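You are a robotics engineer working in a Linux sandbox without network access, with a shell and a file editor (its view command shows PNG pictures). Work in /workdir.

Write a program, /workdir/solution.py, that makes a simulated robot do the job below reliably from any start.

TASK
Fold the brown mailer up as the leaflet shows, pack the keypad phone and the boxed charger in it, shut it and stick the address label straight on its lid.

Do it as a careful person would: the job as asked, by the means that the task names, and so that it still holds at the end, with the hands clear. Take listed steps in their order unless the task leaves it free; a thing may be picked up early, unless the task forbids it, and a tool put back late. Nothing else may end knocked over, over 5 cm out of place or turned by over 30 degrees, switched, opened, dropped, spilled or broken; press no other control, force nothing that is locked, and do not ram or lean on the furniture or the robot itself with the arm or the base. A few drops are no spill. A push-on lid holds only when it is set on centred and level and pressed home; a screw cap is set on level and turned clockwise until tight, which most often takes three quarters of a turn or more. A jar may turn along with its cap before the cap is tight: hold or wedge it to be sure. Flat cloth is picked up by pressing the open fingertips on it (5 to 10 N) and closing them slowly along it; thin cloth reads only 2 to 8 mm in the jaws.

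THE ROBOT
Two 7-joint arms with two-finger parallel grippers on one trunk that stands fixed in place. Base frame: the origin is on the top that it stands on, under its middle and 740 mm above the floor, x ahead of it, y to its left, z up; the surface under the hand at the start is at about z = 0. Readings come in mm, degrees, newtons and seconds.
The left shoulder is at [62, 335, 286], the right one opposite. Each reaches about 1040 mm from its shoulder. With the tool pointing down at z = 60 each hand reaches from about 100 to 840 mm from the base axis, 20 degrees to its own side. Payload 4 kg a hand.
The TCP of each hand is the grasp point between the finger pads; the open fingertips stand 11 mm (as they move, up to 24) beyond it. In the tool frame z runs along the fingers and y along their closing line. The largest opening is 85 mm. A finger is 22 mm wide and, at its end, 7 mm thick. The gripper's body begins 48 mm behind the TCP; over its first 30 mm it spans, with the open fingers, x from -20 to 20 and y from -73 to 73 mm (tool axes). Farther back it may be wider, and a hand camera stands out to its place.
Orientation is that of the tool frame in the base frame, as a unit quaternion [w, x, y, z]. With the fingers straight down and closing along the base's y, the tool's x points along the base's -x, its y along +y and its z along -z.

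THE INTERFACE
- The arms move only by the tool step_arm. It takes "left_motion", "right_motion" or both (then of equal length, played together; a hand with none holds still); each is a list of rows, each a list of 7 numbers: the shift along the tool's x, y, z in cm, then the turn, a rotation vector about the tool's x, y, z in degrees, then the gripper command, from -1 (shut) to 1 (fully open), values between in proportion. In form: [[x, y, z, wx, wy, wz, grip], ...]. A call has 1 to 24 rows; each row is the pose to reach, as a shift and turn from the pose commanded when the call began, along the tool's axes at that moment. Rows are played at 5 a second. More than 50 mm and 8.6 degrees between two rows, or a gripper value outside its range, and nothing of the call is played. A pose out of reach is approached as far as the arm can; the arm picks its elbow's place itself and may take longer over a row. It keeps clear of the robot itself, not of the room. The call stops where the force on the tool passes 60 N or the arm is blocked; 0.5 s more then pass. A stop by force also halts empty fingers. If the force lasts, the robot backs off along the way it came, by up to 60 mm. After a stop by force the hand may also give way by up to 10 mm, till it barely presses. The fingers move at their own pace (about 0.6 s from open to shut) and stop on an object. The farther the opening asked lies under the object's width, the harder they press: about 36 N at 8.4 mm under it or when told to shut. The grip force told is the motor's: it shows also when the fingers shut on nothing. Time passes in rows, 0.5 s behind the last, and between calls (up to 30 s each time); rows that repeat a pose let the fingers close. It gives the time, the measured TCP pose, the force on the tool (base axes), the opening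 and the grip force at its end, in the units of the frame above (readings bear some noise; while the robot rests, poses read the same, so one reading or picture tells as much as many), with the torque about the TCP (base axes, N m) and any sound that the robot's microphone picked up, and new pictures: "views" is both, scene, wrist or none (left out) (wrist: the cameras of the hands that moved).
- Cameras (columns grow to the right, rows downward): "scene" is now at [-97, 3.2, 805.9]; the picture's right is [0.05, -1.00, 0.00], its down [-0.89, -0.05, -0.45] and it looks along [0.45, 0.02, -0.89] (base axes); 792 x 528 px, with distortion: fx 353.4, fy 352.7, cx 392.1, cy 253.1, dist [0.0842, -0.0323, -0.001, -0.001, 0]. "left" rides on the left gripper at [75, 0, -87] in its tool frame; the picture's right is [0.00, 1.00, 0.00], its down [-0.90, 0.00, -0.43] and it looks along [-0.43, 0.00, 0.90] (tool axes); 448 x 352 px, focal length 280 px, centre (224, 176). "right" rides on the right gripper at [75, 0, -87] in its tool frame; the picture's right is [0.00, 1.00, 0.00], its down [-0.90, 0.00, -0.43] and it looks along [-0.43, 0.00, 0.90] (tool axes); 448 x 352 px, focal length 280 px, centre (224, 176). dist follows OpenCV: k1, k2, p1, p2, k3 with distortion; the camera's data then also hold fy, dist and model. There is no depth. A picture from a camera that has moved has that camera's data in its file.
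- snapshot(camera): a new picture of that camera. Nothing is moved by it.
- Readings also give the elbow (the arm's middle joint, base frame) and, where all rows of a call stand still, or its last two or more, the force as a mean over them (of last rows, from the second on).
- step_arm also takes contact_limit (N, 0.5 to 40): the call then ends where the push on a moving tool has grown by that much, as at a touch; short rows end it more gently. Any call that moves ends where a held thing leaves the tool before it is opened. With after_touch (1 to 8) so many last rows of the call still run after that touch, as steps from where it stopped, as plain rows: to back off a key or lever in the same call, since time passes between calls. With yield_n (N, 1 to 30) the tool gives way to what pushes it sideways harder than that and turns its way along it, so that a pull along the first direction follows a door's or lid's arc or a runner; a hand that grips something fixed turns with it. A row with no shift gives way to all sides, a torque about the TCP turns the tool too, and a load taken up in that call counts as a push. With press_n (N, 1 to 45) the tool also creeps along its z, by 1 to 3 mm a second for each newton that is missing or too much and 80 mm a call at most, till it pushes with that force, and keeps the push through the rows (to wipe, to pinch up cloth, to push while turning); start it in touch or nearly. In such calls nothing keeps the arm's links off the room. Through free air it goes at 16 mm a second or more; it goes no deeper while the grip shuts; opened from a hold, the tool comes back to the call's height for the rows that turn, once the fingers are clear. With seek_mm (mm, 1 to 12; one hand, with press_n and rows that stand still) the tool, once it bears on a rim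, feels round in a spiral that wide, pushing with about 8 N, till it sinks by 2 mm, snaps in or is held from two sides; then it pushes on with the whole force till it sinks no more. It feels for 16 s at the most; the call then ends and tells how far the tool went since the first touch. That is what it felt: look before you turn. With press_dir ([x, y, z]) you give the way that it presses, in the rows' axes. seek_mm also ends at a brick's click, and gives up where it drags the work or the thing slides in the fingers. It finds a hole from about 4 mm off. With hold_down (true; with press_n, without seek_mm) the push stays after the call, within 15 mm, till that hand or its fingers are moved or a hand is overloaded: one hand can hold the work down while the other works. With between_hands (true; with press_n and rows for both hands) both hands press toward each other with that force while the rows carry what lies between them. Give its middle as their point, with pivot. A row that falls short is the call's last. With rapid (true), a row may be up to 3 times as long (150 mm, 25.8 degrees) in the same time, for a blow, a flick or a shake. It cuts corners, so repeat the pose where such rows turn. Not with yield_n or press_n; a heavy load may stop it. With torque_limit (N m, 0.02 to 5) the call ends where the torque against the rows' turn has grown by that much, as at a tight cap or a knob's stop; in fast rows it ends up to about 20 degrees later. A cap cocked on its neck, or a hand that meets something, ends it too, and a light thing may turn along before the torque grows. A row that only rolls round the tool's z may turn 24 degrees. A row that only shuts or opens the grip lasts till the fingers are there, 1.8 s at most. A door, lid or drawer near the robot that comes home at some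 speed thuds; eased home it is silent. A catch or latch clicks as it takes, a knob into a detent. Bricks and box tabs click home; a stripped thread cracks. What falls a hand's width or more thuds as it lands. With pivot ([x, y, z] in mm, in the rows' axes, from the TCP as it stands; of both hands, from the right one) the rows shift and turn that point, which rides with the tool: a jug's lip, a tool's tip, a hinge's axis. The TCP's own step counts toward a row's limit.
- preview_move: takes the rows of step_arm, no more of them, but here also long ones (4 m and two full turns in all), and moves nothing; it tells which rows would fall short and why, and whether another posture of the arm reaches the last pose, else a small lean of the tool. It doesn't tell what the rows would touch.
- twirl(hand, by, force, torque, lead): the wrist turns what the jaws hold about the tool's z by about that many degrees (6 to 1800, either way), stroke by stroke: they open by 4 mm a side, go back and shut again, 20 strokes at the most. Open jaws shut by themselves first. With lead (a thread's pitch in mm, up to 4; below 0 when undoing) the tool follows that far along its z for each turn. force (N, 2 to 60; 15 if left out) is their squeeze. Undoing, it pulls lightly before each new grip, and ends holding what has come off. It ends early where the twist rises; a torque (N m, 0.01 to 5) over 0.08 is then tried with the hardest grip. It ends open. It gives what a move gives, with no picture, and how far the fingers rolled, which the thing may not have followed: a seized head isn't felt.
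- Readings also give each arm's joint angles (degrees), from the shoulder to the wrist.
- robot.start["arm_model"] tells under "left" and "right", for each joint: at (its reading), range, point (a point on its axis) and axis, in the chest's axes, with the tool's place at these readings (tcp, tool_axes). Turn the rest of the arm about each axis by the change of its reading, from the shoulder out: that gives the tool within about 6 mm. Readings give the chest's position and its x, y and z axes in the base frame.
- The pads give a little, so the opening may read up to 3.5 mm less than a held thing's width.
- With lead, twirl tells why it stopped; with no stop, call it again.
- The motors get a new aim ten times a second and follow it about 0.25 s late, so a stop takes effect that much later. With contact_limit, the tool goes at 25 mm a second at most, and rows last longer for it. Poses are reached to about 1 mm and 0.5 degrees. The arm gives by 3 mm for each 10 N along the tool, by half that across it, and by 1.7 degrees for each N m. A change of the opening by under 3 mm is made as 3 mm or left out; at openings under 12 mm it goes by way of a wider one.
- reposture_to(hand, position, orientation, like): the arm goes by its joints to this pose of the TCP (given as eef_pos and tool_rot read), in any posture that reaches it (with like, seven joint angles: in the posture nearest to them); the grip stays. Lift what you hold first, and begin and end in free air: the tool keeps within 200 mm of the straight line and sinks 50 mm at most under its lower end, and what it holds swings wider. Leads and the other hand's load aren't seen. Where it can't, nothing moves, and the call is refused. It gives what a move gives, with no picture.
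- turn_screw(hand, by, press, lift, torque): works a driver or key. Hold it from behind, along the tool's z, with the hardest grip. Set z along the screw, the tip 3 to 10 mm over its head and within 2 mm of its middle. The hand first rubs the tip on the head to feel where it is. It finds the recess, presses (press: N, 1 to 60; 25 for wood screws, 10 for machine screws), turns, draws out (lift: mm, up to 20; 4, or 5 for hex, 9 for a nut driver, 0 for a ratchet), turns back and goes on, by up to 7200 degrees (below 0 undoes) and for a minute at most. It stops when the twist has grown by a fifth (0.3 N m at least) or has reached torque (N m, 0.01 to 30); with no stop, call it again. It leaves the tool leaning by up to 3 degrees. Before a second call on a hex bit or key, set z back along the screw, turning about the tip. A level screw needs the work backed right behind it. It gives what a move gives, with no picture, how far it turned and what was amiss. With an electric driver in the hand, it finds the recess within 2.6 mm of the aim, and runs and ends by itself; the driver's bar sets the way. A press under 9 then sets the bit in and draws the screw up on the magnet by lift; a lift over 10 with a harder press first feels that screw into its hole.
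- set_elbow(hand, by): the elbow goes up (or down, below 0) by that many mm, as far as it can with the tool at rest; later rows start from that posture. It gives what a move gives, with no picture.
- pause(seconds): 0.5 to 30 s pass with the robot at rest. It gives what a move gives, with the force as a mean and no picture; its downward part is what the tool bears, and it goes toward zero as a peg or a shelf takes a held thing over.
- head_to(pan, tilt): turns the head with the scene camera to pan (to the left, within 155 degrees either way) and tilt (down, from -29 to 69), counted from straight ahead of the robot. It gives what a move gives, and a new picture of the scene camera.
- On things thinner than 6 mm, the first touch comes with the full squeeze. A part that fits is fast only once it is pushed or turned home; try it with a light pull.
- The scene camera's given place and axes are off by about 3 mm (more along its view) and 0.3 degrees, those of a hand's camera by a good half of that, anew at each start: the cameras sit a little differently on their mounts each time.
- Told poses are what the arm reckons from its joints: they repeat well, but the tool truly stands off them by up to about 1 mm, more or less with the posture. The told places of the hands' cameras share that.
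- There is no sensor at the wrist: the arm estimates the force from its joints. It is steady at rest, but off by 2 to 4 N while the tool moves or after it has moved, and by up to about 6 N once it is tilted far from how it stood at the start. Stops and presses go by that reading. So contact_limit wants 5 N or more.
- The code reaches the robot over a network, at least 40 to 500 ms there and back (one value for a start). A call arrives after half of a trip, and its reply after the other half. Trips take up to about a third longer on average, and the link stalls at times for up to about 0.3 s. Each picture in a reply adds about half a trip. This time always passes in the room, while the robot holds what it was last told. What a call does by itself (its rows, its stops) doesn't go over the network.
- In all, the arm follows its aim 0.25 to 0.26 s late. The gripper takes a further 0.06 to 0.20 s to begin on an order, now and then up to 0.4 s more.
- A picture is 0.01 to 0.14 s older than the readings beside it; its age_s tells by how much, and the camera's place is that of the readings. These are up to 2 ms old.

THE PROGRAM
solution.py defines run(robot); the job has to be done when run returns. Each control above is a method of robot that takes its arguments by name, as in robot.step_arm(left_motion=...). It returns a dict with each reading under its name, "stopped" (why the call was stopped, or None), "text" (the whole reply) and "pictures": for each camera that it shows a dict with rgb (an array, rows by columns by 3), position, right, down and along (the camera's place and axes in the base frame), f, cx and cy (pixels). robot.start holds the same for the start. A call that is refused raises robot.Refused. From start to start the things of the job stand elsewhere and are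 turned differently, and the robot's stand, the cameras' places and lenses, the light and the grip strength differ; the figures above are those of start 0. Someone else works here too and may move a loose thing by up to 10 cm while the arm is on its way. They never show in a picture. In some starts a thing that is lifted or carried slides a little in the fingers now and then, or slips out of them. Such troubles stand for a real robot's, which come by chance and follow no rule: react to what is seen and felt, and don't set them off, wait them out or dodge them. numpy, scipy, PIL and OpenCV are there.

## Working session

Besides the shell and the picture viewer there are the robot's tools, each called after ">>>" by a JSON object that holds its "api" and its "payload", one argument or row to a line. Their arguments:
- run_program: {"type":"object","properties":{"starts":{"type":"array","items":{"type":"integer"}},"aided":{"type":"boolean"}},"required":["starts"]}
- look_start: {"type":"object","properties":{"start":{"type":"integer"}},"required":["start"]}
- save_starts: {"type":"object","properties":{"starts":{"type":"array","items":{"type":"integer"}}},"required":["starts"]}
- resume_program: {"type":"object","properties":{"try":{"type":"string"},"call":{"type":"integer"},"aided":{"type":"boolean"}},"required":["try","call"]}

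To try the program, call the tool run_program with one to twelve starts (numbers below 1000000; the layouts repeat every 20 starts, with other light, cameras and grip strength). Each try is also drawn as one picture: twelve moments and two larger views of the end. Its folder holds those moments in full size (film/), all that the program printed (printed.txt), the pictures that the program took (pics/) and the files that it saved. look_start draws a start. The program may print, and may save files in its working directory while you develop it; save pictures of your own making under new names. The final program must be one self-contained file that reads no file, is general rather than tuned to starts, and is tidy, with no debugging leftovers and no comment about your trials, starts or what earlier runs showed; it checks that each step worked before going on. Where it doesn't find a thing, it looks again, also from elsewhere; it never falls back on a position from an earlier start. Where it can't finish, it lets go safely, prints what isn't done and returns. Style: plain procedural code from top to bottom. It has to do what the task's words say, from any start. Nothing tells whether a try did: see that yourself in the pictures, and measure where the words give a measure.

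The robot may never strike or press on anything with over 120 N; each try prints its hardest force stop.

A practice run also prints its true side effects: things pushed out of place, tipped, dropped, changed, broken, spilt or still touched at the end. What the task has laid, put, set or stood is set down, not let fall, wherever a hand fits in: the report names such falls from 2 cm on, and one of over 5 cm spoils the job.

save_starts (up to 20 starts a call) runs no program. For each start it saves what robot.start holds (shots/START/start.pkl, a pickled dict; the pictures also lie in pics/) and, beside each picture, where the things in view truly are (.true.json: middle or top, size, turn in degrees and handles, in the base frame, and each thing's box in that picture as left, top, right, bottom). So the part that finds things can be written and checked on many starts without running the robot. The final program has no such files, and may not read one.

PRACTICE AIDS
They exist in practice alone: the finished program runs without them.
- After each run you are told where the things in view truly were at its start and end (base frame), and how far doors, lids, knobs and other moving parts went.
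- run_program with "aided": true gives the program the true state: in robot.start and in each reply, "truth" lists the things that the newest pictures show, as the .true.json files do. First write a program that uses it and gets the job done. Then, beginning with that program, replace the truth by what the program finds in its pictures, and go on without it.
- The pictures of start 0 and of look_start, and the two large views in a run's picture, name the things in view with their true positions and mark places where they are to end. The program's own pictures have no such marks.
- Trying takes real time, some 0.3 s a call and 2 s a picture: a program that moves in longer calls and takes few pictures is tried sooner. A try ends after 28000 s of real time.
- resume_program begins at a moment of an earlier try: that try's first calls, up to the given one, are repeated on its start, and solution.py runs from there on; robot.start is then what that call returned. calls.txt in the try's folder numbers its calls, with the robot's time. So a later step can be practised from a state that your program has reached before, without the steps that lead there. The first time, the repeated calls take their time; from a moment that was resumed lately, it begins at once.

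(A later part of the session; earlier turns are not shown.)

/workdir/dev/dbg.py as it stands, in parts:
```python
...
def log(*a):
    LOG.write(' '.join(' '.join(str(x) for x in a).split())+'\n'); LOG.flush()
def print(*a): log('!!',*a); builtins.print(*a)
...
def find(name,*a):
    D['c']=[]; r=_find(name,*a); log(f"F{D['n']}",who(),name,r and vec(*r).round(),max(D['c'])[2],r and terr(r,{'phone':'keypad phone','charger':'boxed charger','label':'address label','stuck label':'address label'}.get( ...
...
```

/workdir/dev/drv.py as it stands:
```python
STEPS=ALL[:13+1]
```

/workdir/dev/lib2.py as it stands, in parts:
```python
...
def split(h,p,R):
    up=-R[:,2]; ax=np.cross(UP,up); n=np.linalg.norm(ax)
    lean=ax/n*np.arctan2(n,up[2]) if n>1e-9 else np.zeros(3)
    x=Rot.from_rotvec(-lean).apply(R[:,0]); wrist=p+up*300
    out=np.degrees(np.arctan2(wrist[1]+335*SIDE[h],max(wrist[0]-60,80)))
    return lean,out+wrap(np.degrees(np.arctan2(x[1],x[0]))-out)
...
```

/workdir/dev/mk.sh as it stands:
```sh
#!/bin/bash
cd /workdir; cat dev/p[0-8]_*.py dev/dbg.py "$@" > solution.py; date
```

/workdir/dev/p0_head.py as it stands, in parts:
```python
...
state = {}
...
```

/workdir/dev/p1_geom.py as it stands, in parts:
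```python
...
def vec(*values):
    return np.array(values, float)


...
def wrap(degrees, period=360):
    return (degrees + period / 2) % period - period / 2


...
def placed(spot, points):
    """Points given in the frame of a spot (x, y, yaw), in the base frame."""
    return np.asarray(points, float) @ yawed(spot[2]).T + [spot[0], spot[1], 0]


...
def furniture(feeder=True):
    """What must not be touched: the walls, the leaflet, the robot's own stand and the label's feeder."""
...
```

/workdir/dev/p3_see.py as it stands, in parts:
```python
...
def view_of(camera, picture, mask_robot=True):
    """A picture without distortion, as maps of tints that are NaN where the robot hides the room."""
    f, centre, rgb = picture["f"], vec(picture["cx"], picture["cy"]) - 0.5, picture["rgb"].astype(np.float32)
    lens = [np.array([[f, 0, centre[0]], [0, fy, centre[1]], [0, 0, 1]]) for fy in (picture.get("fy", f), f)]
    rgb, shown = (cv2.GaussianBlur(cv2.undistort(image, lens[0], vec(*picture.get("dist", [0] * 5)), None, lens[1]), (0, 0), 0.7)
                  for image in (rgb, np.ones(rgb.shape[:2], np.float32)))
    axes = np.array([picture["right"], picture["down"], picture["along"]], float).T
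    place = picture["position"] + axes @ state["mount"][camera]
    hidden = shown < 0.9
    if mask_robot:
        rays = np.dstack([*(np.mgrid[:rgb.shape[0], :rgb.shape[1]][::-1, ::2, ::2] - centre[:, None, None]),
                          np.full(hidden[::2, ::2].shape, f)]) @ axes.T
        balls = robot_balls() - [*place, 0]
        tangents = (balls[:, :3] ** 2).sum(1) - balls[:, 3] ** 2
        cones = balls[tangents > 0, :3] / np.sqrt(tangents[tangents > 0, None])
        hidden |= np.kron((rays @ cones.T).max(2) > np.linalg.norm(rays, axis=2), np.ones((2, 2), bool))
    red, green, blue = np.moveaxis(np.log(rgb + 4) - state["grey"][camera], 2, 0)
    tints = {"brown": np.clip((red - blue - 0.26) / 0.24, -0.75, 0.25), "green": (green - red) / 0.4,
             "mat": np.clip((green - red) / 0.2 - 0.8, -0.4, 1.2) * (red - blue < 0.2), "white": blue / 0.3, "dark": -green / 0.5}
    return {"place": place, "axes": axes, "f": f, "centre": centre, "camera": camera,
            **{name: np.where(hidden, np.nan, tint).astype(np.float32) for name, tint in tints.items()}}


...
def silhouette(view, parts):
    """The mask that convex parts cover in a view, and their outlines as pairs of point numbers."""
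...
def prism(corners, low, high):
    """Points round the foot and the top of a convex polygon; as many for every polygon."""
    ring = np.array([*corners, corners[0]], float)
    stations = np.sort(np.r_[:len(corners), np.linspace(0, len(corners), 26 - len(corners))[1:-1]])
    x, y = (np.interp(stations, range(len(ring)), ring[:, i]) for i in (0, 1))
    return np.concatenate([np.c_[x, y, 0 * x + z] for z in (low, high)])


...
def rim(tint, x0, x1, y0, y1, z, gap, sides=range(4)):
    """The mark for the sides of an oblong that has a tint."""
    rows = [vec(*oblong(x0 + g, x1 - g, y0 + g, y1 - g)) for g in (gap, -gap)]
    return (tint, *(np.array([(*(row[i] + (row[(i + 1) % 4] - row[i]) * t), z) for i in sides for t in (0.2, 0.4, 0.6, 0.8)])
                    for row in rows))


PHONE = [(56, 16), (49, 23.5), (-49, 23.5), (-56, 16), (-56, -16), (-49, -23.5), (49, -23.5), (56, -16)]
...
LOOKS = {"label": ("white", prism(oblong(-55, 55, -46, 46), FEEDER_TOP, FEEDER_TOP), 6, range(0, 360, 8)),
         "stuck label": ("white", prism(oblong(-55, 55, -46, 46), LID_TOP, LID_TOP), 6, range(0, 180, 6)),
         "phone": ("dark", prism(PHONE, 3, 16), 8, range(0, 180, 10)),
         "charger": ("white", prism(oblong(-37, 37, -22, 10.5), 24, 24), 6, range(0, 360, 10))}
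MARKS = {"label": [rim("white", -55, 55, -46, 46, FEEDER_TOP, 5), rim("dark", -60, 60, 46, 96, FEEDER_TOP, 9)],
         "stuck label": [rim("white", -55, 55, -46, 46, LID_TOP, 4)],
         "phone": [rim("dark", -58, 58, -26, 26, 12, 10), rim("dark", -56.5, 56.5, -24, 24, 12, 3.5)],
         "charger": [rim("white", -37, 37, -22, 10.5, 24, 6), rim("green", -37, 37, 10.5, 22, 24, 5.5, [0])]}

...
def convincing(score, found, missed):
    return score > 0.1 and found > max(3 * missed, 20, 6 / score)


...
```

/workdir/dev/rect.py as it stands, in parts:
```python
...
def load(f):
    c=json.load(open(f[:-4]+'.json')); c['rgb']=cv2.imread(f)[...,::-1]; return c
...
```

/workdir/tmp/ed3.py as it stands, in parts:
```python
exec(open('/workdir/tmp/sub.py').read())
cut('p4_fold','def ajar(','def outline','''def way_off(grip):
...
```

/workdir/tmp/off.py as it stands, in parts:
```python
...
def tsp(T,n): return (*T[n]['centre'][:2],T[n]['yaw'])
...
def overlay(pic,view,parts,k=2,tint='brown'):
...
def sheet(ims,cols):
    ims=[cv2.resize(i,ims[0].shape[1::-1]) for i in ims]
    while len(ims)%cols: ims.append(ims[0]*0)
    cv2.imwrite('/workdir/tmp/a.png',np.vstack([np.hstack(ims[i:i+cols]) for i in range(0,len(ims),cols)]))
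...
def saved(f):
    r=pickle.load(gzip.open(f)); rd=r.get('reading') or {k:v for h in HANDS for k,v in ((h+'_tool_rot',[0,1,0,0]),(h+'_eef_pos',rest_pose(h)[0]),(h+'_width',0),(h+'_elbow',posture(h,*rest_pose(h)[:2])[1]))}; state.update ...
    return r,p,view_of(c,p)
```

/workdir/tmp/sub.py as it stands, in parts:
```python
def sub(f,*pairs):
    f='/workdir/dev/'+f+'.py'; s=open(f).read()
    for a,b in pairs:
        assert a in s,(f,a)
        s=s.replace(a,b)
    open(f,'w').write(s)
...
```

```bash
cd /workdir; cat > tmp/bw.py <<'E'
import glob,gzip,pickle,re,sys
for d in sorted(glob.glob('/workdir/runs/'+sys.argv[1])):
    out=[];prev=None
    for f in sorted(glob.glob(d+'/look*.pkl')):
        r=pickle.load(gzip.open(f))
        if r['who'] not in('fold_back_wall','fold_side','fold_ear','raise_side','T','roll_side','lock_side'): continue
        if r.get('locked') or ('wing',-1) in r['folds']: break
        T={e['name'].replace('brown mailer ',''):e for e in r.get('truth',[])}
        if 'back wall' in T and T['back wall']['now']>50 and ('scene' in r['pictures'] or r['who']=='T'):
            s=f"{r['who'].replace('fold_','')[:4]}{T['back wall']['now']:.0f}"+(f"/e{T['left back ear']['now']:.0f}" if 'left back ear' in T else '')+(f"/t{T['left wall top']['now']:.0f}" if 'left wall top' in T and T['left wall top']['now']>30 else '')
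            if s!=prev: out.append(s)
            prev=s
    print(d[-3:],' '.join(out[:11]))
E
python tmp/bw.py '05[36]_*'
```

```text
150 back82 side78/e-1 side77/e-1 ear77/e-1 ear72/e90 rais72/e90 roll88/t80
152 back83 side78/e-1 side76/e-1 ear76/e-1 ear72/e92 rais72 roll88/t85
155 back81 side77/e-1 side75/e-1 ear75/e-1 ear71/e91 rais71/e91 roll88/e90/t81
157 
158 back84 side80/e-1 side77/e-1 ear77/e-1 ear73/e91 rais73/e91 side77/e89/t36 side76/e89/t36 side78/e91/t84 side77/e91/t84
159 back83 side79/e-1 side77/e-1 ear77/e-1 ear72/e90 rais72/e90 side77/e88/t34
165 back81 side78/e-1 side76/e-1 ear76/e-1 ear70/e92 rais70/e92 roll88/t80
167 back82/e-1 side77/e-1 side76/e-1 ear76/e-1 ear72/e92 rais72/e92 roll88/t80
180 back91 side82/e-19 side81/e-19 ear81/e-19 side82/e-19 side81/e-19 side82/e-19 side81/e-19
181 back91 side82/e-19 ear82/e-19 ear77/e90 rais77/e90 T88/t74 T88/t69 T88/t81 lock88/t81
185 back90 side82/e-16 ear82/e-16 ear80 rais80/e93 T88/t82 T88/t81 T88/t78 T88/t76 T88/t75 lock87/t77
186 back90
190 back91 side82/e-20 ear82/e-20 ear77/e92 rais78/e92 T80/t64 T81/t64 lock81/t39 side81/e88/t39 T86/e90/t64 T86/e90/t70
192 back91 side82/e-20 ear82/e-20 ear76/e87 rais77/e87 T87/t71 T87/t81 lock88/t81
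197 
199 back92 side83/e-22 ear83/e-22 ear76/e93 rais77/e93 T78/t58 T80/t58 lock80/e88/t36 side81/t36 T86/t58 T87/t49
```

```bash
cd /workdir; cat dev/res2.py dev/x2.py tmp/sub.py; sed -n '/^L175/,/^L196/p' runs/056_start199/log.txt | cut -c1-150
```

```text
# res2.py CODEFILE RUN:N ... : build a solution that resumes at snapshot N (or step sN) of any of these runs, then runs CODEFILE's drive()
import sys,pickle,base64,subprocess,glob,gzip
S={}
for a in sys.argv[2:]:
    g,n=a.split(':'); d=sorted(glob.glob(f'/workdir/runs/{g}'))[-1]
    if n[0]=='s': i=int(n[1:]); n,s=pickle.load(open(f'{d}/state{i}.pkl','rb'))
    else:
        i=None; n=int(n); r=pickle.load(gzip.open(f'{d}/look{n:03d}.pkl')); s={k:r[k] for k in r if k in ('reading','folds','pending','packed','locked','load','clicks','labelled','aim','grey','mount','walls','box','mat','label','phone','charger','source','lay','lost')}
    S[tuple(s['reading']['left_eef_pos'])+tuple(s['reading']['right_eef_pos'])]=(n,i,s); print('resume',d.split('/')[-1],'call',n)
open('/workdir/dev/drv.py','w').write(f'''
def wake(robot):
    S=pickle.loads(base64.b64decode({base64.b64encode(pickle.dumps(S))!r}))
    D['n'],D['i'],s=S[min(S,key=lambda k:np.linalg.norm(vec(*k)-[*robot.start['left_eef_pos'],*robot.start['right_eef_pos']])) if len(S)>1 else [*S][0]]; state.update(s,robot=robot)
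def run(robot,_run=run):
    wake(robot)
    try: drive()
    except Trouble as t: print('TROUBLE',t)
def steps(a,b=13):
    for _,s in ALL[a:b+1]: attempt(s)
''')
subprocess.run(['/workdir/dev/mk.sh','dev/drv.py',sys.argv[1]])
def G(hand): return state['reading'][hand+'_gripper_force']
def drive():
    side=1 if ('inner',-1) in state['folds'] else -1; hand=hand_at(side)
    confirm(*HANDS)
    if side<0: nudge_back_wall(side)
    T('before',hand); clicks=state['clicks']
    fly({hand: [box(tips([250 * side, 0, z], tool(FRONT, 25 * side))) for z in (110, 35)]})
    steps = (20, 15, 25), (32, 25, 25), (46, 35, 25), (60, 40, 20), (72, 42, 14, 20), (84, 44, 7, 40), (93, 48, 0, 62)
    move({hand: [box(roller(side, *step)) for step in steps]}, mm=25); T('up',hand)
    move({hand: [box(roller(side, 93, bend, 0, 62)) for bend in (66, 82)]}, mm=10); T('level',hand)
    for tag,steps in (('in',((58,113,60),(65,104,52),(73,101,45),(80,101,40))),('slid',((79,101,32),(78,101,22),(77,101,12)))):
        move({hand: [box(astride(side, *step)) for step in steps]}, mm=5, may_stop=True); T(tag,hand)
    for k in range(3):
        move({hand: [box(astride(side, 93.5, 96, 13))]}, may_stop=True); T(f'pinch{k} g{G(hand)} w{width(hand)}',hand)
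        if width(hand)<11: break
        pause(2)
    for z in (0,-9):
        move({hand: [box(astride(side, 93.5, 96, z))]}, mm=4, may_stop=True); T(f'drag{z} g{G(hand)} w{width(hand)}',hand)
    move({hand: [box(astride(side, 93.5, 96, 6))]}, mm=8, may_stop=True)
    move({hand: [box(astride(side, 82, 108, 10))]}); T('opened',hand)
    move({hand: [box(astride(side, 82, 108, 78)), box(astride(side, 95, 95, 78))]}); T('out',hand)
    move({hand: [box(astride(side, 95, 95, z)) for z in (78, 70)]})
    move({hand: [box(astride(side, 95, 95, 52))]}, mm=5)
    move({hand: [box(astride(side, 95, 95, 85))]}, mm=16); T('end',hand)
def sub(f,*pairs):
    f='/workdir/dev/'+f+'.py'; s=open(f).read()
    for a,b in pairs:
        assert a in s,(f,a)
        s=s.replace(a,b)
    open(f,'w').write(s)
def cut(f,a,b,new=''):
    f='/workdir/dev/'+f+'.py'; s=open(f).read(); i=s.index(a); j=s.index(b,i) if b else len(s)
    open(f,'w').write(s[:i]+new+s[j:])
L175 fold_ear [469. -1. 90.] err[-1.7 0.8 -0.3] V0.60 72:0/67:3/87:6 A0.97 FW90 TF83 BW83 LFE90 ?LBE=-22
m176 fold_ear t358 R[-174 8 35] F[ 1 -2 2] w0.0 e140
m177 fold_ear t360 R^[-173 9 36] F[1 0 0] w0.0 e67
!! m177 fold_ear ['right hand out of reach, approached as far as the arm can: row 1']
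m178 fold_ear t363 R[-67 35 21] F[ 1 -2 2] w0.0 e105
m179 fold_ear t368
m180 fold_ear t370 R^[-67 34 22] F[ 2 -2 2] w0.0 e39
!! m180 fold_ear ['right hand out of reach, approached as far as the arm can: row 1']
m181 fold_ear t372 R[-174 9 36] F[ 2 -3 1] w0.0 e13
m182 fold_ear t374 R[-200 -12 100] F[-1 1 1] w0.0 e68
L185 fold_ear [470. 0. 89.] err[-1.9 0.1 0.3] V0.93 73:0/84:3/87:2 A0.97 FW91 TF83 BW79/76 LFE90 LBE90
m186 raise_side t377 R[-258 -4 6] F[1 1 1] w0.0 e3
m187 raise_side t380 L[ 33 -61 52] F[-1 1 -2] w2.8 e16
m188 raise_side t381 R[-223 -4 6] F[ 0 -0 2] w0.0 e11
m189 raise_side t383 L[ 31 -55 26] F[-2 1 9] w2.8 e19
m190 raise_side t386 R[-131 -16 105] F[ 1 -1 1] w0.0 e27
m191 raise_side t389
m192 raise_side t391 R[-250 -0 100] F[ 2 -1 -0] w0.0 e25
m193 raise_side t392 R[-200 -12 100] F[-3 1 -1] w0.0 e61
L196 raise_side [471. -1. 89.] err[-1.5 1.2 0.1] V0.91 72:0/66:8/82:2 A0.97 FW90 TF83 BW78 LFE90 LBE90 LOW38 ?RBE=-18
```

```bash
cd /workdir; awk '/^L375/{f=1} /STEP 8/{f=0} f' runs/056_start192/log.txt | sed -E 's/\[ +/[/g; s/\.( |\])/\1/g; s/  +/ /g; s/(LFE|LBE|LOW|LWT|LIW|RFE|RBE|ROW|RWT|RIW)[0-9\/]+ ?//g' | grep -v 'out of reach' | cut -c1-160; grep -E '^(F|!!)' runs/056_start180/log.txt | grep -v 'out of reach' | cut -c1-140 | head -20
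```

```text
L375 lock_side [349 -46 82] err[-0.6 1.2 1.2] V0.98 78:1/97:0/91:1 A0.98 TF83 FW90 BW89 LLW95 
m376 lock_side t757 L[95 -16 73] F[3 1 -1] w0.0 e1
m377 lock_side t759 L[94 -16 68] F[6 5 30] w0.0 e1
m378 lock_side t760 L[95 -18 95] F[4 2 -2] w0.0 e1
m379 >fold_wing t761 L[95 -18 203] F[3 1 -1] w0.0 e1
m380 >fold_wing t765 L~[175 92 225] F[1 -1 1] w0.0 e5
m381 >fold_wing t766 L[175 92 110] F[2 -1 1] w0.0 e67
m382 fold_wing t768 L^[175 92 110] F[3 -1 0] w0.0 e29
m383 fold_wing t769 L[175 92 109] F[2 0 0] w0.0 e74
!! m383 fold_wing ['the left upper arm leant on something, up to 19 N', 'stopped in row 1 (left hand): the arm was blocked (upper arm on something outside); the
!! Trying again: stopped in row 1 (left hand): the arm was blocked (upper arm on something outside); the commanded pose is now the measured one
m384 withdraw t770 L^[175 92 109] F[3 -0 0] w0.0 e37
m385 withdraw t771 L[175 92 109] F[2 -0 0] w0.0 e37
m386 withdraw t772 L^[175 92 109] F[3 -0 0] w0.0 e37
m387 withdraw t774 L[236 97 152] F[3 -1 0] w0.0 e13
m388 withdraw t775 R[-33 -54 22] F[1 1 1] w16.8 e6
m389 withdraw t777 R[-58 -54 93] F[1 -1 -1] w16.8 e21
m390 >rest t778 L[236 97 224] F[3 2 0] w0.0 e8 R[-59 -53 203] F[0 -1 -1] w16.8 e17
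m391 >rest t782 L~[271 16 231] F[4 1 -1] w0.0 e7
m392 >rest t786 R~[-174 -45 231] F[1 -0 -2] w16.8 e5
m393 >rest t788 R[-174 -45 231] F[1 -0 -2] w0.0 e5
L396 recover [349 -46 82] err[32.4 108.2 22.2] V0.99 0:112/21:150/11:94 TF83/69 FW90 BW88 LLW95/88 RLW95/-0
L396 search_mailer [317 -152 60] 20:1/164:15/100:11 A0.94 TF83 FW90 BW89 LLW95 RLW98
== slide [350 -45 80]
m397 >slide t804 R[-156 -106 231] F[0 1 0] w0.0 e7
m398 >slide t810 L~[0 -80 201] F[2 2 -1] w0.0 e4
m399 >slide t811 L[1 -80 97] F[2 2 -2] w38.0 e3
L401 slide [317 -153 60] err[-0.2 1.1 -0.3] 42:0/95:10 A0.98 TF83/69 FW90 BW90 LLW95/88 RLW98/-0
m402 pinch t814 L[0 -54 29] F[3 3 -3] w38.0 e2
m403 pinch t815 L[0 -55 28] F[3 3 -2] w2.9 e1
m404 slide t820 L[128 -25 28] F[1 2 -2] w2.9 e11
m405 release t821 L[-0 -54 28] F[2 1 -2] w2.9 e11
m406 release t822 L[-0 -54 29] F[2 1 -2] w38.0 e11
m407 release t824 L[-1 -80 97] F[2 1 -2] w38.0 e12
L409 slide [350 -44 80] err[-0.3 2.6 -0.1] 44:0/84:12 A0.98 TF83/69 FW90 BW91 LLW95/88 RLW98/-0
m410 >fold_side t827 L[-1 -81 202] F[4 1 -2] w38.0 e11
m411 >fold_side t832 L~[199 -12 202] F[2 1 -2] w38.0 e7
m412 >fold_side t839 R~[-32 -80 201] F[0 0 -0] w0.0 e1
m413 >fold_side t840 L[199 -12 99] F[3 1 -1] w0.0 e4 R[-33 -80 97] F[1 -0 0] w38.0 e17
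L416 fold_side [350 -46 80] err[0.2 1.2 0.2] 44:0/79:3/91:12 A0.97 TF83/69 FW90 BW90 LLW95/88 RLW98/-0
m417 pinch t844 R[-33 -54 29] F[1 -2 0] w38.0 e52
m418 pinch t845 R[-33 -54 27] F[1 -0 -1] w2.9 e53
m419 fold_side t846 R[-30 -55 27] F[2 0 20] w2.9 e54
L422 fold_side [351 -44 81] err[0.1 1.8 0.2] 77:2/100:1/77:12 A0.98 TF82 FW90 BW91 LLW95/88 RLW98/-0
m423 >bend_lid_back t849 L[199 -15 201] F[2 2 -1] w0.0 e8
m424 >bend_lid_back t853 L~[170 -5 201] F[3 2 0] w0.0 e5
m425 bend_lid_back t855 L[41 -6 160] F[2 1 0] w0.0 e14
m426 bend_lid_back t858 L[40 105 167] F[4 -0 1] w0.0 e13
m427 bend_lid_back t862
m428 bend_lid_back t864 L[41 30 220] F[2 0 -2] w0.0 e10
L431 bend_lid_back [351 -44 81] err[-0.1 0.8 0.4] V1.00 98:40/90:0/84:4 A0.96 TF83 FW90 BW89 LLW95/88 RLW98/-0 L-24
m432 release t867 R[-32 -54 28] F[1 -0 -1] w2.9 e48
m433 release t868 R[-33 -54 29] F[0 -0 -1] w38.0 e48
m434 release t870 R[-33 -60 98] F[1 -1 -1] w38.0 e16
== STEP 7 placing the mailer after call 434
F12 seek label [ 131. -197. 243.] 0.45 34:0 err[-0.9 1.3 -0.5]
F15 seek phone None 0.31 16:0 None
F19 seek phone [552. 228. 61.] 0.43 36:0 err[-0.8 2.3 -0.6]
F22 seek charger [470. 372. 203.] 0.97 56:0 err[ 0.2 1.4 -0.1]
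F49 pick phone None 0.12 50:33 None
!! Trying again: the phone is not where it was
F60 seek phone None 0.31 16:0 None
F64 seek phone [552. 229. 61.] 0.47 36:0 err[-0.6 2.6 -0.8]
F67 pick phone [552. 227. 62.] 0.10 69:13 err[-1.3 0.9 0.3]
F81 pick charger [469. 372. 203.] 0.50 61:0 err[-0.9 0.9 -0.3]
!! Trying again: the mailer is not where it was
!! m229 fold_ear ['the right upper arm leant on something, up to 56 N', 'stopped in row 2 (right hand): the arm was blocked (upper arm on so
!! Trying again: stopped in row 2 (right hand): the arm was blocked (upper arm on something outside); the commanded pose is now the measured
!! m235 withdraw ['the right upper arm leant on something, up to 46 N', 'stopped in row 4 (right hand): the arm was blocked; the commanded p
!! m236 >rest ['the right upper arm leant on something, up to 8 N']
!! m261 fold_ear ['the right upper arm leant on something, up to 61 N', 'stopped in row 2 (right hand): the arm was blocked (upper arm on so
!! Trying again: stopped in row 2 (right hand): the arm was blocked (upper arm on something outside); the commanded pose is now the measured
!! m291 fold_ear ['the right upper arm leant on something, up to 46 N', 'stopped in row 2 (right hand): the arm was blocked (upper arm on so
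!! Stopped: stopped in row 2 (right hand): the arm was blocked (upper arm on something outside); the commanded pose is now the measured one.
```

```bash
cd /workdir; cat > tmp/ph.py <<'E'
exec(open('/workdir/tmp/off.py').read())
import sys
ims=[]
for f in sys.argv[1:]:
    d=sorted(glob.glob(f'/workdir/runs/*{f.split("/")[0]}'))[-1]; r=pickle.load(gzip.open(d+f'/look{int(f.split("/")[1]):03d}.pkl')); state.update(load=None)
    r,p,v=saved(d+f'/look{int(f.split("/")[1]):03d}.pkl'); T={e['name']:e for e in r['truth']}
    ims.append(overlay(p,v,placed(tsp(T,'keypad phone'),LOOKS['phone'][1])[None],1))
sheet(ims,3)
E
python tmp/ph.py 056_start180/49 056_start180/67 056_start185/369 056_start185/383 056_start192/442 056_start197/86
```

```text
(no output)
```

View /workdir/tmp/a.png

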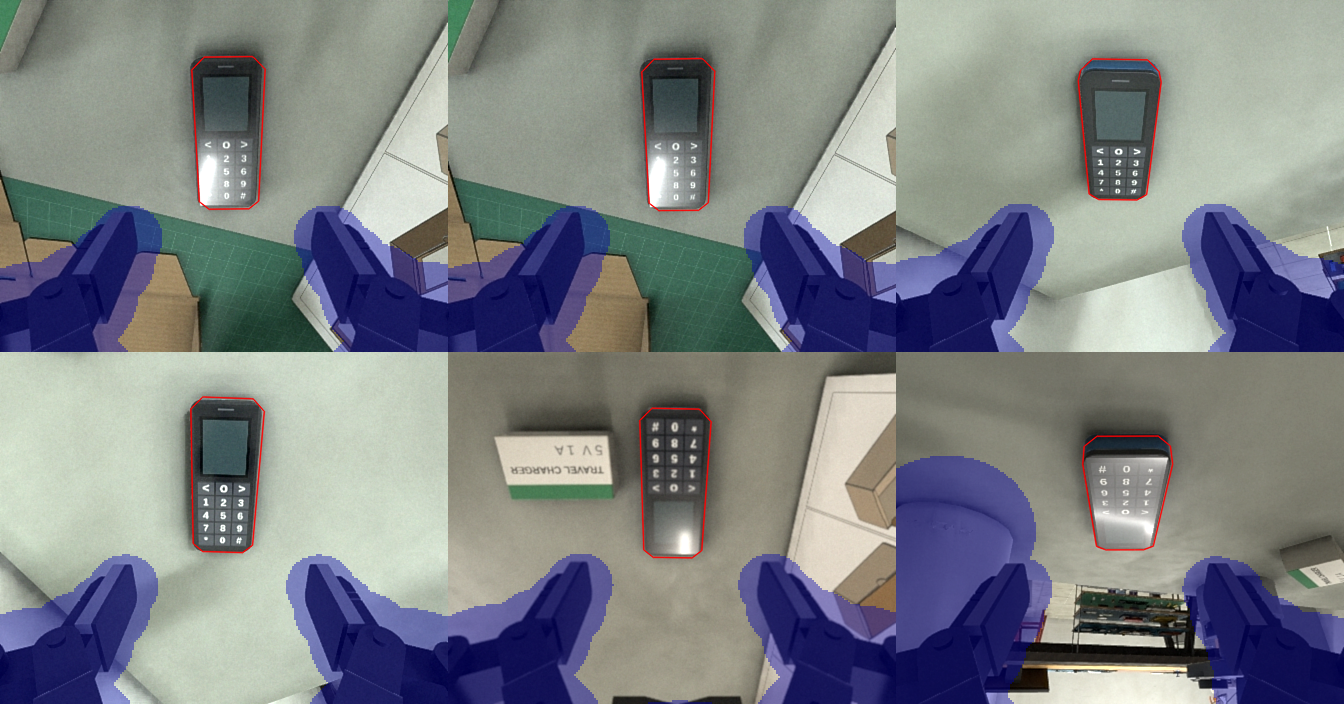

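```bash
cd /workdir; cat > tmp/ph2.py <<'E'
exec(open('/workdir/tmp/off.py').read())
import sys
ims=[]
for f in sys.argv[1:]:
    d=sorted(glob.glob(f'/workdir/runs/*{f.split("/")[0]}'))[-1]; state.update(load=None)
    r,p,v=saved(d+f'/look{int(f.split("/")[1]):03d}.pkl'); T={e['name']:e for e in r['truth']}
    rgb=cv2.GaussianBlur(p['rgb'].astype(np.float32),(0,0),0.7); c=[*r['pictures']][0]
    red,green,blue=np.moveaxis(np.log(rgb+4)-r['grey'][c],2,0)
    m=silhouette(v,placed(tsp(T,'keypad phone'),LOOKS['phone'][1])[None])[0]
    inner=(m-cv2.erode(m,np.ones((15,15)))>0)&(cv2.erode(m,np.ones((5,5)))>0); outer=(cv2.dilate(m,np.ones((15,15)))-cv2.dilate(m,np.ones((5,5)))>0)&~np.isnan(v['dark'])
    P=lambda a,k:np.percentile(a[k],[10,50,90]).round(2).tolist()
    print(f,'b-g',P(blue-green,inner),P(blue-green,outer),'g',P(green,inner),P(green,outer))
    ims.append(cv2.cvtColor(np.uint8(np.clip(128+(blue-green)*600,0,255)),cv2.COLOR_GRAY2BGR))
sheet([cv2.resize(i,None,fx=.7,fy=.7,interpolation=cv2.INTER_AREA) for i in ims],4)
E
python tmp/ph2.py 056_start180/49 056_start185/369 056_start185/383 056_start192/442 056_start197/86 056_start181/385 056_start192/461 056_start181/351
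```

```text
056_start180/49 b-g [0.03, 0.07, 0.09] [-0.01, 0.01, 0.03] g [3.63, 4.14, 5.16] [4.13, 4.53, 4.77]
056_start185/369 b-g [0.05, 0.07, 0.34] [-0.01, 0.0, 0.02] g [3.67, 3.75, 3.97] [4.13, 4.45, 4.71]
056_start185/383 b-g [0.05, 0.08, 0.11] [-0.01, 0.0, 0.02] g [3.41, 3.65, 3.94] [3.81, 4.41, 4.53]
056_start192/442 b-g [0.05, 0.07, 0.11] [-0.01, 0.0, 0.02] g [3.56, 3.88, 4.65] [3.97, 4.33, 4.72]
056_start197/86 b-g [0.06, 0.07, 0.32] [-0.0, 0.01, 0.03] g [3.5, 4.55, 4.99] [3.84, 4.57, 4.96]
056_start181/385 b-g [-0.14, -0.01, 0.06] [-0.32, -0.23, -0.18] g [3.39, 3.72, 4.21] [3.5, 4.05, 4.54]
056_start192/461 b-g [-0.02, 0.03, 0.1] [-0.27, -0.22, -0.19] g [3.6, 3.83, 4.24] [3.7, 4.3, 4.63]
056_start181/351 b-g [0.03, 0.07, 0.11] [-0.03, -0.01, 0.01] g [3.41, 3.66, 3.92] [3.93, 4.38, 4.5]
```

View /workdir/tmp/a.png

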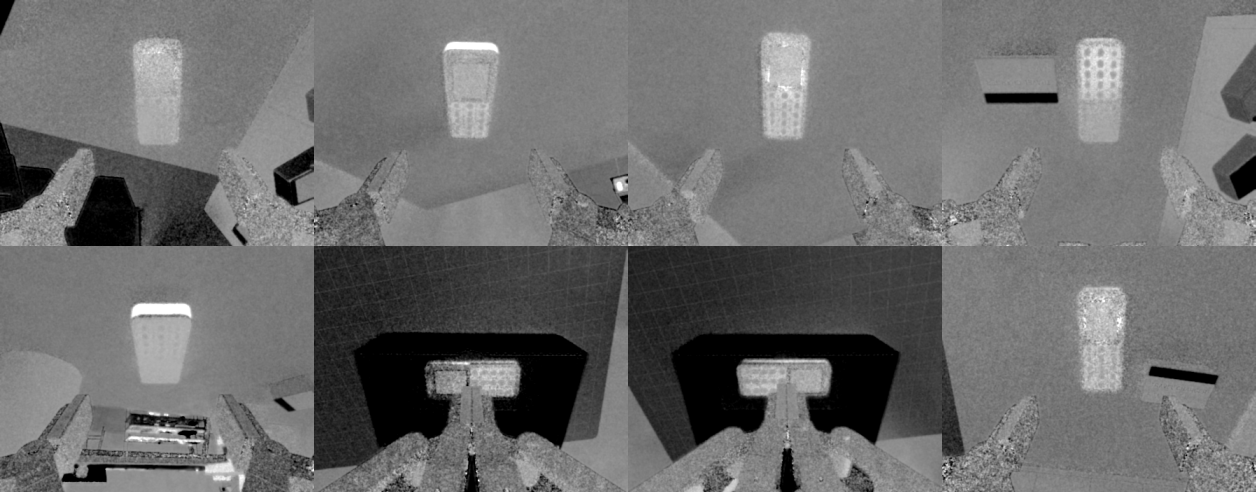

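```bash
cd /workdir; cat > tmp/ph3.py <<'E'
exec(open('/workdir/tmp/off.py').read())
import sys,os
cases=[]
for d in sorted(glob.glob('/workdir/runs/05[36]_*')):
    for l in open(d+'/log.txt'):
        m=re.match(r'F(\d+) (\w+) phone',l)
        if m: cases.append((d,int(m.group(1)),m.group(2)))
def mk(d,n):
    state.update(load=None); r,p,v=saved(f'{d}/look{n:03d}.pkl'); c=[*r['pictures']][0]
    f, centre, rgb = p["f"], vec(p["cx"], p["cy"]) - 0.5, p["rgb"].astype(np.float32)
    lens = [np.array([[f, 0, centre[0]], [0, fy, centre[1]], [0, 0, 1]]) for fy in (p.get("fy", f), f)]
    rgb=cv2.GaussianBlur(cv2.undistort(rgb, lens[0], vec(*p.get("dist", [0] * 5)), None, lens[1]), (0, 0), 0.7)
    red,green,blue=np.moveaxis(np.log(rgb+4)-r['grey'][c],2,0)
    v['slate']=(np.clip((blue-green)/0.07,-0.6,1.2)+0*v['dark']).astype(np.float32)
    v['mix']=v['slate']*0.8+v['dark']*0.3
    return r,v
_c=convincing; C=[]
def convincing(s,a,b): C.append((_c(s,a,b),(a-3*b)*(1+s),f"{s:.2f} {a}:{b}")); return C[-1][0]
seen=set()
for d,n,who in cases[int(sys.argv[1])::2]:
    if who=='seek' and sum(k[0]==d and k[1]=='seek' for k in seen)>=2: continue
    seen.add((d,who,n))
    rv=[mk(d,k) for k in ((n-2,n-1,n) if who=='seek' else (n,))]; views=[v for _,v in rv]; r=rv[-1][0]
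    T={e['name']:e for x,_ in rv for e in x['truth']}
    t=tsp(T,'keypad phone') if 'keypad phone' in T else None
    s=f"{d[-3:]}/{n} {who[:4]}"
    for tint in ('dark','slate','mix'):
        LOOKS['phone']=(tint,*LOOKS['phone'][1:]); MARKS['phone']=[(tint,*m[1:]) for m in MARKS['phone']]; C.clear()
        if who=='seek': state.update(walls=r['walls'],label=r['label']); spot=find('phone',views,(340,180),(300,520),furniture())
        else: spot=find('phone',views,vec(*t[:2])+[7,-9],(40,40))
        s+=f" | {max(C)[2]} "+('-' if not spot else 'FALSE' if not t else f"e{np.hypot(spot[0]-t[0],spot[1]-t[1]):.1f}/{wrap(spot[2]-t[2],180):.1f}")
    print(s,flush=True)
E
(python tmp/ph3.py 0 > tmp/o0 2>&1 &  python tmp/ph3.py 1 > tmp/o1 2>&1; wait); cat tmp/o0 tmp/o1 | sort -k2,2 -k1,1
```

```text
181/385 look | 0.05 24:9 - | 0.17 22:7 - | 0.16 22:7 -
181/389 look | 0.07 12:1 - | 0.29 36:3 e1.2/2.0 | 0.21 37:2 e1.2/1.5
181/399 look | 0.16 19:4 - | 0.10 12:4 - | 0.15 41:8 e1.4/0.3
185/400 look | 0.25 55:1 e1.2/0.4 | 0.31 46:7 e4.3/4.7 | 0.38 52:2 e2.3/-0.2
185/404 look | 0.20 32:1 e1.5/0.6 | 0.25 32:0 e2.2/1.3 | 0.25 32:0 e2.0/1.2
192/461 look | 0.17 23:7 - | 0.35 45:9 e1.4/0.5 | 0.34 50:4 e1.3/0.6
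150/351 pick | 0.25 79:0 e1.4/-0.3 | 0.42 79:0 e2.4/-0.6 | 0.43 78:1 e2.1/-0.5
150/368 pick | 0.47 77:5 e2.3/0.4 | 0.30 80:2 e1.6/-0.0 | 0.48 82:0 e1.7/0.2
150/399 pick | 0.49 76:6 e3.1/0.6 | 0.41 80:2 e2.8/-0.1 | 0.48 82:0 e2.8/-0.3
150/430 pick | 0.49 75:7 e2.8/0.7 | 0.41 81:1 e2.7/0.5 | 0.50 82:0 e2.7/0.3
152/410 pick | 0.34 65:15 e3.3/-4.5 | 0.46 78:3 e0.4/-0.5 | 0.48 81:0 e0.3/-0.3
152/440 pick | 0.24 68:12 e3.6/-3.9 | 0.45 79:1 e0.6/-0.2 | 0.46 80:0 e0.3/-0.1
152/456 pick | 0.38 71:9 e3.4/-4.0 | 0.47 76:4 e0.5/-0.4 | 0.48 80:0 e0.3/-0.3
152/46 pick | 0.45 74:6 e1.0/0.2 | 0.48 80:0 e1.0/0.7 | 0.50 80:0 e0.4/0.6
158/42 pick | 0.24 60:17 e4.3/1.0 | 0.42 78:1 e2.5/0.1 | 0.43 79:0 e2.6/-0.1
180/49 pick | 0.12 76:7 e1.7/-0.1 | 0.41 82:1 e2.5/-0.1 | 0.32 82:1 e2.3/-0.3
180/67 pick | 0.10 54:28 - | 0.42 82:1 e2.6/-0.5 | 0.33 80:3 e2.5/-0.5
181/351 pick | 0.45 77:4 e1.0/0.7 | 0.45 81:1 e1.0/0.9 | 0.48 82:0 e1.0/0.8
181/368 pick | 0.45 78:4 e0.8/0.7 | 0.38 81:1 e1.8/0.8 | 0.49 81:1 e1.7/0.6
185/369 pick | 0.41 79:0 e0.8/0.7 | 0.38 79:1 e0.7/-0.3 | 0.44 80:0 e0.6/-0.4
185/383 pick | 0.48 75:8 e2.1/1.1 | 0.47 83:0 e0.9/0.6 | 0.50 83:0 e1.0/0.5
186/125 pick | 0.38 74:8 e2.9/0.4 | 0.47 81:1 e1.2/-0.1 | 0.49 80:2 e1.6/0.1
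192/128 pick | 0.50 80:1 e0.9/-0.1 | 0.42 79:2 e0.3/0.3 | 0.50 81:0 e0.2/0.3
192/442 pick | 0.09 75:6 - | 0.37 79:2 e1.7/-0.1 | 0.31 79:2 e1.5/0.3
192/46 pick | 0.44 77:3 e1.5/-0.1 | 0.49 81:0 e0.6/1.3 | 0.49 81:0 e0.7/0.7
197/113 pick | -0.05 35:46 - | 0.24 72:1 e2.2/0.3 | 0.11 73:0 e2.0/0.1
197/139 pick | -0.05 33:44 - | 0.22 73:1 e2.4/0.3 | 0.14 74:0 e2.3/0.3
197/86 pick | -0.05 32:48 - | 0.14 72:0 e2.4/0.2 | 0.12 72:0 e2.2/0.2
150/15 seek | 0.79 67:0 e2.7/-0.7 | 0.63 67:0 e2.1/-0.3 | 0.73 67:0 e1.6/-0.4
150/396 seek | 0.37 33:0 e1.2/-0.7 | 0.42 32:2 e1.6/0.9 | 0.48 32:2 e1.6/-0.2
150/427 seek | 0.32 30:0 e0.6/-0.6 | 0.44 30:1 e1.6/-0.9 | 0.44 31:0 e1.9/-2.1
152/15 seek | 0.76 74:0 e1.6/1.1 | 0.75 72:2 e1.7/1.9 | 0.85 74:0 e1.7/1.5
152/437 seek | 0.56 76:1 e1.5/0.0 | 0.48 74:2 e3.9/-0.3 | 0.59 77:0 e3.6/-0.3
152/453 seek | 0.58 74:3 e1.6/-0.0 | 0.52 76:0 e4.1/0.5 | 0.62 76:0 e3.4/0.3
155/15 seek | 0.45 45:0 e2.9/6.1 | 0.49 45:0 e1.8/0.7 | 0.48 45:0 e1.7/0.7
157/15 seek | 0.36 26:0 e3.5/0.5 | 0.45 26:0 e2.6/1.6 | 0.42 26:0 e1.4/1.5
158/15 seek | 0.20 45:2 e2.8/0.9 | 0.50 46:1 e4.5/-0.5 | 0.51 47:0 e4.1/0.0
159/15 seek | 0.44 53:0 e5.3/0.4 | 0.48 53:0 e7.7/0.1 | 0.52 53:0 e7.0/0.0
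165/15 seek | 0.14 9:0 - | 0.19 11:0 - | 0.18 11:0 -
165/19 seek | 0.41 44:0 e1.6/0.7 | 0.44 45:0 e1.1/-0.3 | 0.45 45:0 e0.8/-0.4
167/15 seek | 0.31 34:0 e1.3/0.7 | 0.45 42:0 e2.7/0.2 | 0.49 42:0 e2.6/0.1
180/15 seek | 0.29 16:0 - | 0.31 20:0 - | 0.29 20:0 -
180/19 seek | 0.43 36:0 e2.4/-0.7 | 0.40 36:0 e3.9/0.6 | 0.44 36:0 e3.8/0.3
180/60 seek | 0.30 16:0 - | 0.31 20:0 - | 0.30 19:0 -
180/64 seek | 0.45 36:0 e2.7/-0.8 | 0.40 37:1 e3.8/-0.5 | 0.45 36:0 e3.7/-0.5
181/15 seek | 0.43 54:0 e1.9/0.4 | 0.45 54:0 e3.7/0.4 | 0.50 54:0 e3.5/0.3
181/365 seek | 0.34 53:0 e2.0/0.5 | 0.33 55:0 e4.4/1.0 | 0.41 53:2 e3.6/0.6
185/15 seek | 0.12 8:0 - | 0.15 10:0 - | 0.15 10:0 -
185/19 seek | 0.40 42:0 e2.6/0.8 | 0.40 44:0 e2.0/0.1 | 0.44 44:0 e1.7/0.0
186/15 seek | 0.39 90:0 e1.1/0.6 | 0.51 72:23 e6.1/1.3 | 0.41 80:13 e2.8/5.7
186/20 seek | 0.70 107:0 e2.7/0.5 | 0.55 92:12 e2.3/5.1 | 0.83 98:8 e2.4/-0.8
190/15 seek | 0.83 71:0 e1.9/-0.4 | 0.63 69:1 e2.8/-0.8 | 0.75 70:0 e2.3/-0.8
192/15 seek | 0.61 77:0 e0.7/1.8 | 0.77 77:0 e1.6/1.9 | 0.86 77:0 e1.3/1.8
192/476 seek | 0.05 1:0 - | 0.01 0:0 - | 0.02 0:0 -
192/484 seek | 0.09 4:2 - | 0.00 0:0 - | 0.00 0:0 -
192/60 seek | 0.56 65:4 e0.9/-0.5 | 0.55 69:0 e0.8/0.2 | 0.65 69:0 e0.9/0.1
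197/105 seek | 0.36 27:0 e3.3/0.3 | 0.41 27:0 e6.0/1.7 | 0.42 27:0 e5.6/1.1
197/15 seek | 0.35 27:0 e4.4/0.3 | 0.40 27:0 e5.4/1.3 | 0.40 27:0 e5.2/0.9
199/15 seek | 0.47 53:0 e2.9/0.2 | 0.39 53:0 e3.3/0.2 | 0.47 53:0 e2.8/-0.2
```

```bash
cd /workdir; python - <<'E'
exec(open('/workdir/tmp/sub.py').read())
sub('p3_see',
('''             "mat": np.clip((green - red) / 0.2 - 0.8, -0.4, 1.2) * (red - blue < 0.2), "white": blue / 0.3, "dark": -green / 0.5}''',
'''             "mat": np.clip((green - red) / 0.2 - 0.8, -0.4, 1.2) * (red - blue < 0.2), "white": blue / 0.3, "dark": -green / 0.5,
             "slate": np.clip((blue - green) / 0.08, -0.5, 1.05) - green / 2.2, "unbrown": np.clip((blue - red) / 0.3, -2, -0.3)}'''),
('''         "phone": ("dark", prism(PHONE, 3, 16), 8, range(0, 180, 10)),
''','''         "phone": ("slate", prism(PHONE, 3, 16), 8, range(0, 180, 10)),
         "packed phone": ("unbrown", prism(PHONE, 6, 19), 6, range(0, 180, 10)),
'''),
('''[rim("dark", -58, 58, -26, 26, 12, 10), rim("dark", -56.5, 56.5, -24, 24, 12, 3.5)],
''','''[rim("slate", -58, 58, -26, 26, 12, 10), rim("slate", -56.5, 56.5, -24, 24, 12, 3.5)],
         "packed phone": [rim("unbrown", -56.5, 56.5, -24, 24, 15, 5)],
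'''),
('return score > 0.1 and found > max(3 * missed, 20, 6 / score)','return score > 0.05 and found > max(3 * missed, 20, 6 / score)'))
E
cat > tmp/ph3.py <<'E'
exec(open('/workdir/tmp/off.py').read())
import sys,os
cases=[]
for d in sorted(glob.glob('/workdir/runs/'+sys.argv[1])):
    for l in open(d+'/log.txt'):
        m=re.match(r'F(\d+) (\w+) (packed )?phone',l)
        if m and m.group(2)[:4] in sys.argv[2]: cases.append((d,int(m.group(1)),m.group(2)))
_c=convincing; C=[]
def convincing(s,a,b): C.append((_c(s,a,b),(a-3*b)*(1+s),f"{s:.2f} {a}:{b}")); return C[-1][0]
for d,n,who in cases:
    state.update(load=None); r,p,v=saved(f'{d}/look{n:03d}.pkl')
    T={e['name']:e for e in r['truth']}; t=tsp(T,'keypad phone'); C.clear()
    spot=find('packed phone',[v],r['box'],(48,48)) if who[0]=='l' else find('phone',[v],vec(*t[:2])+[7,-9],(30,30))
    print(f"{d[-3:]}/{n} {who[:4]} {max(C)[2]} "+('-' if not spot else f"e{np.hypot(spot[0]-t[0],spot[1]-t[1]):.1f}/{wrap(spot[2]-t[2],180):.1f}"),end=' | ')
E
python tmp/ph3.py '056*' look,pick
```

```text
180/49 pick 0.35 82:1 e2.3/-0.2 | 180/67 pick 0.37 81:2 e2.5/-0.5 | 181/351 pick 0.48 81:1 e1.0/0.8 | 181/368 pick 0.49 81:1 e1.7/0.6 | 181/385 look 0.38 53:2 e1.5/1.2 | 181/389 look 0.21 39:1 e1.7/-0.6 | 181/399 look 0.33 49:1 e1.3/-0.1 | 185/369 pick 0.47 80:0 e0.6/-0.4 | 185/383 pick 0.50 83:0 e1.0/0.6 | 185/400 look 0.36 56:0 e0.5/-0.4 | 185/404 look 0.29 33:0 e1.2/1.1 | 186/125 pick 0.49 81:1 e1.4/0.1 | 192/46 pick 0.50 81:0 e0.7/0.8 | 192/128 pick 0.49 81:0 e0.2/0.2 | 192/442 pick 0.34 79:2 e1.5/0.1 | 192/461 look 0.41 55:0 e1.6/0.2 | 197/86 pick 0.15 72:0 e2.3/0.2 | 197/113 pick 0.17 72:1 e2.1/0.2 | 197/139 pick 0.18 74:0 e2.3/0.3 | 
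```

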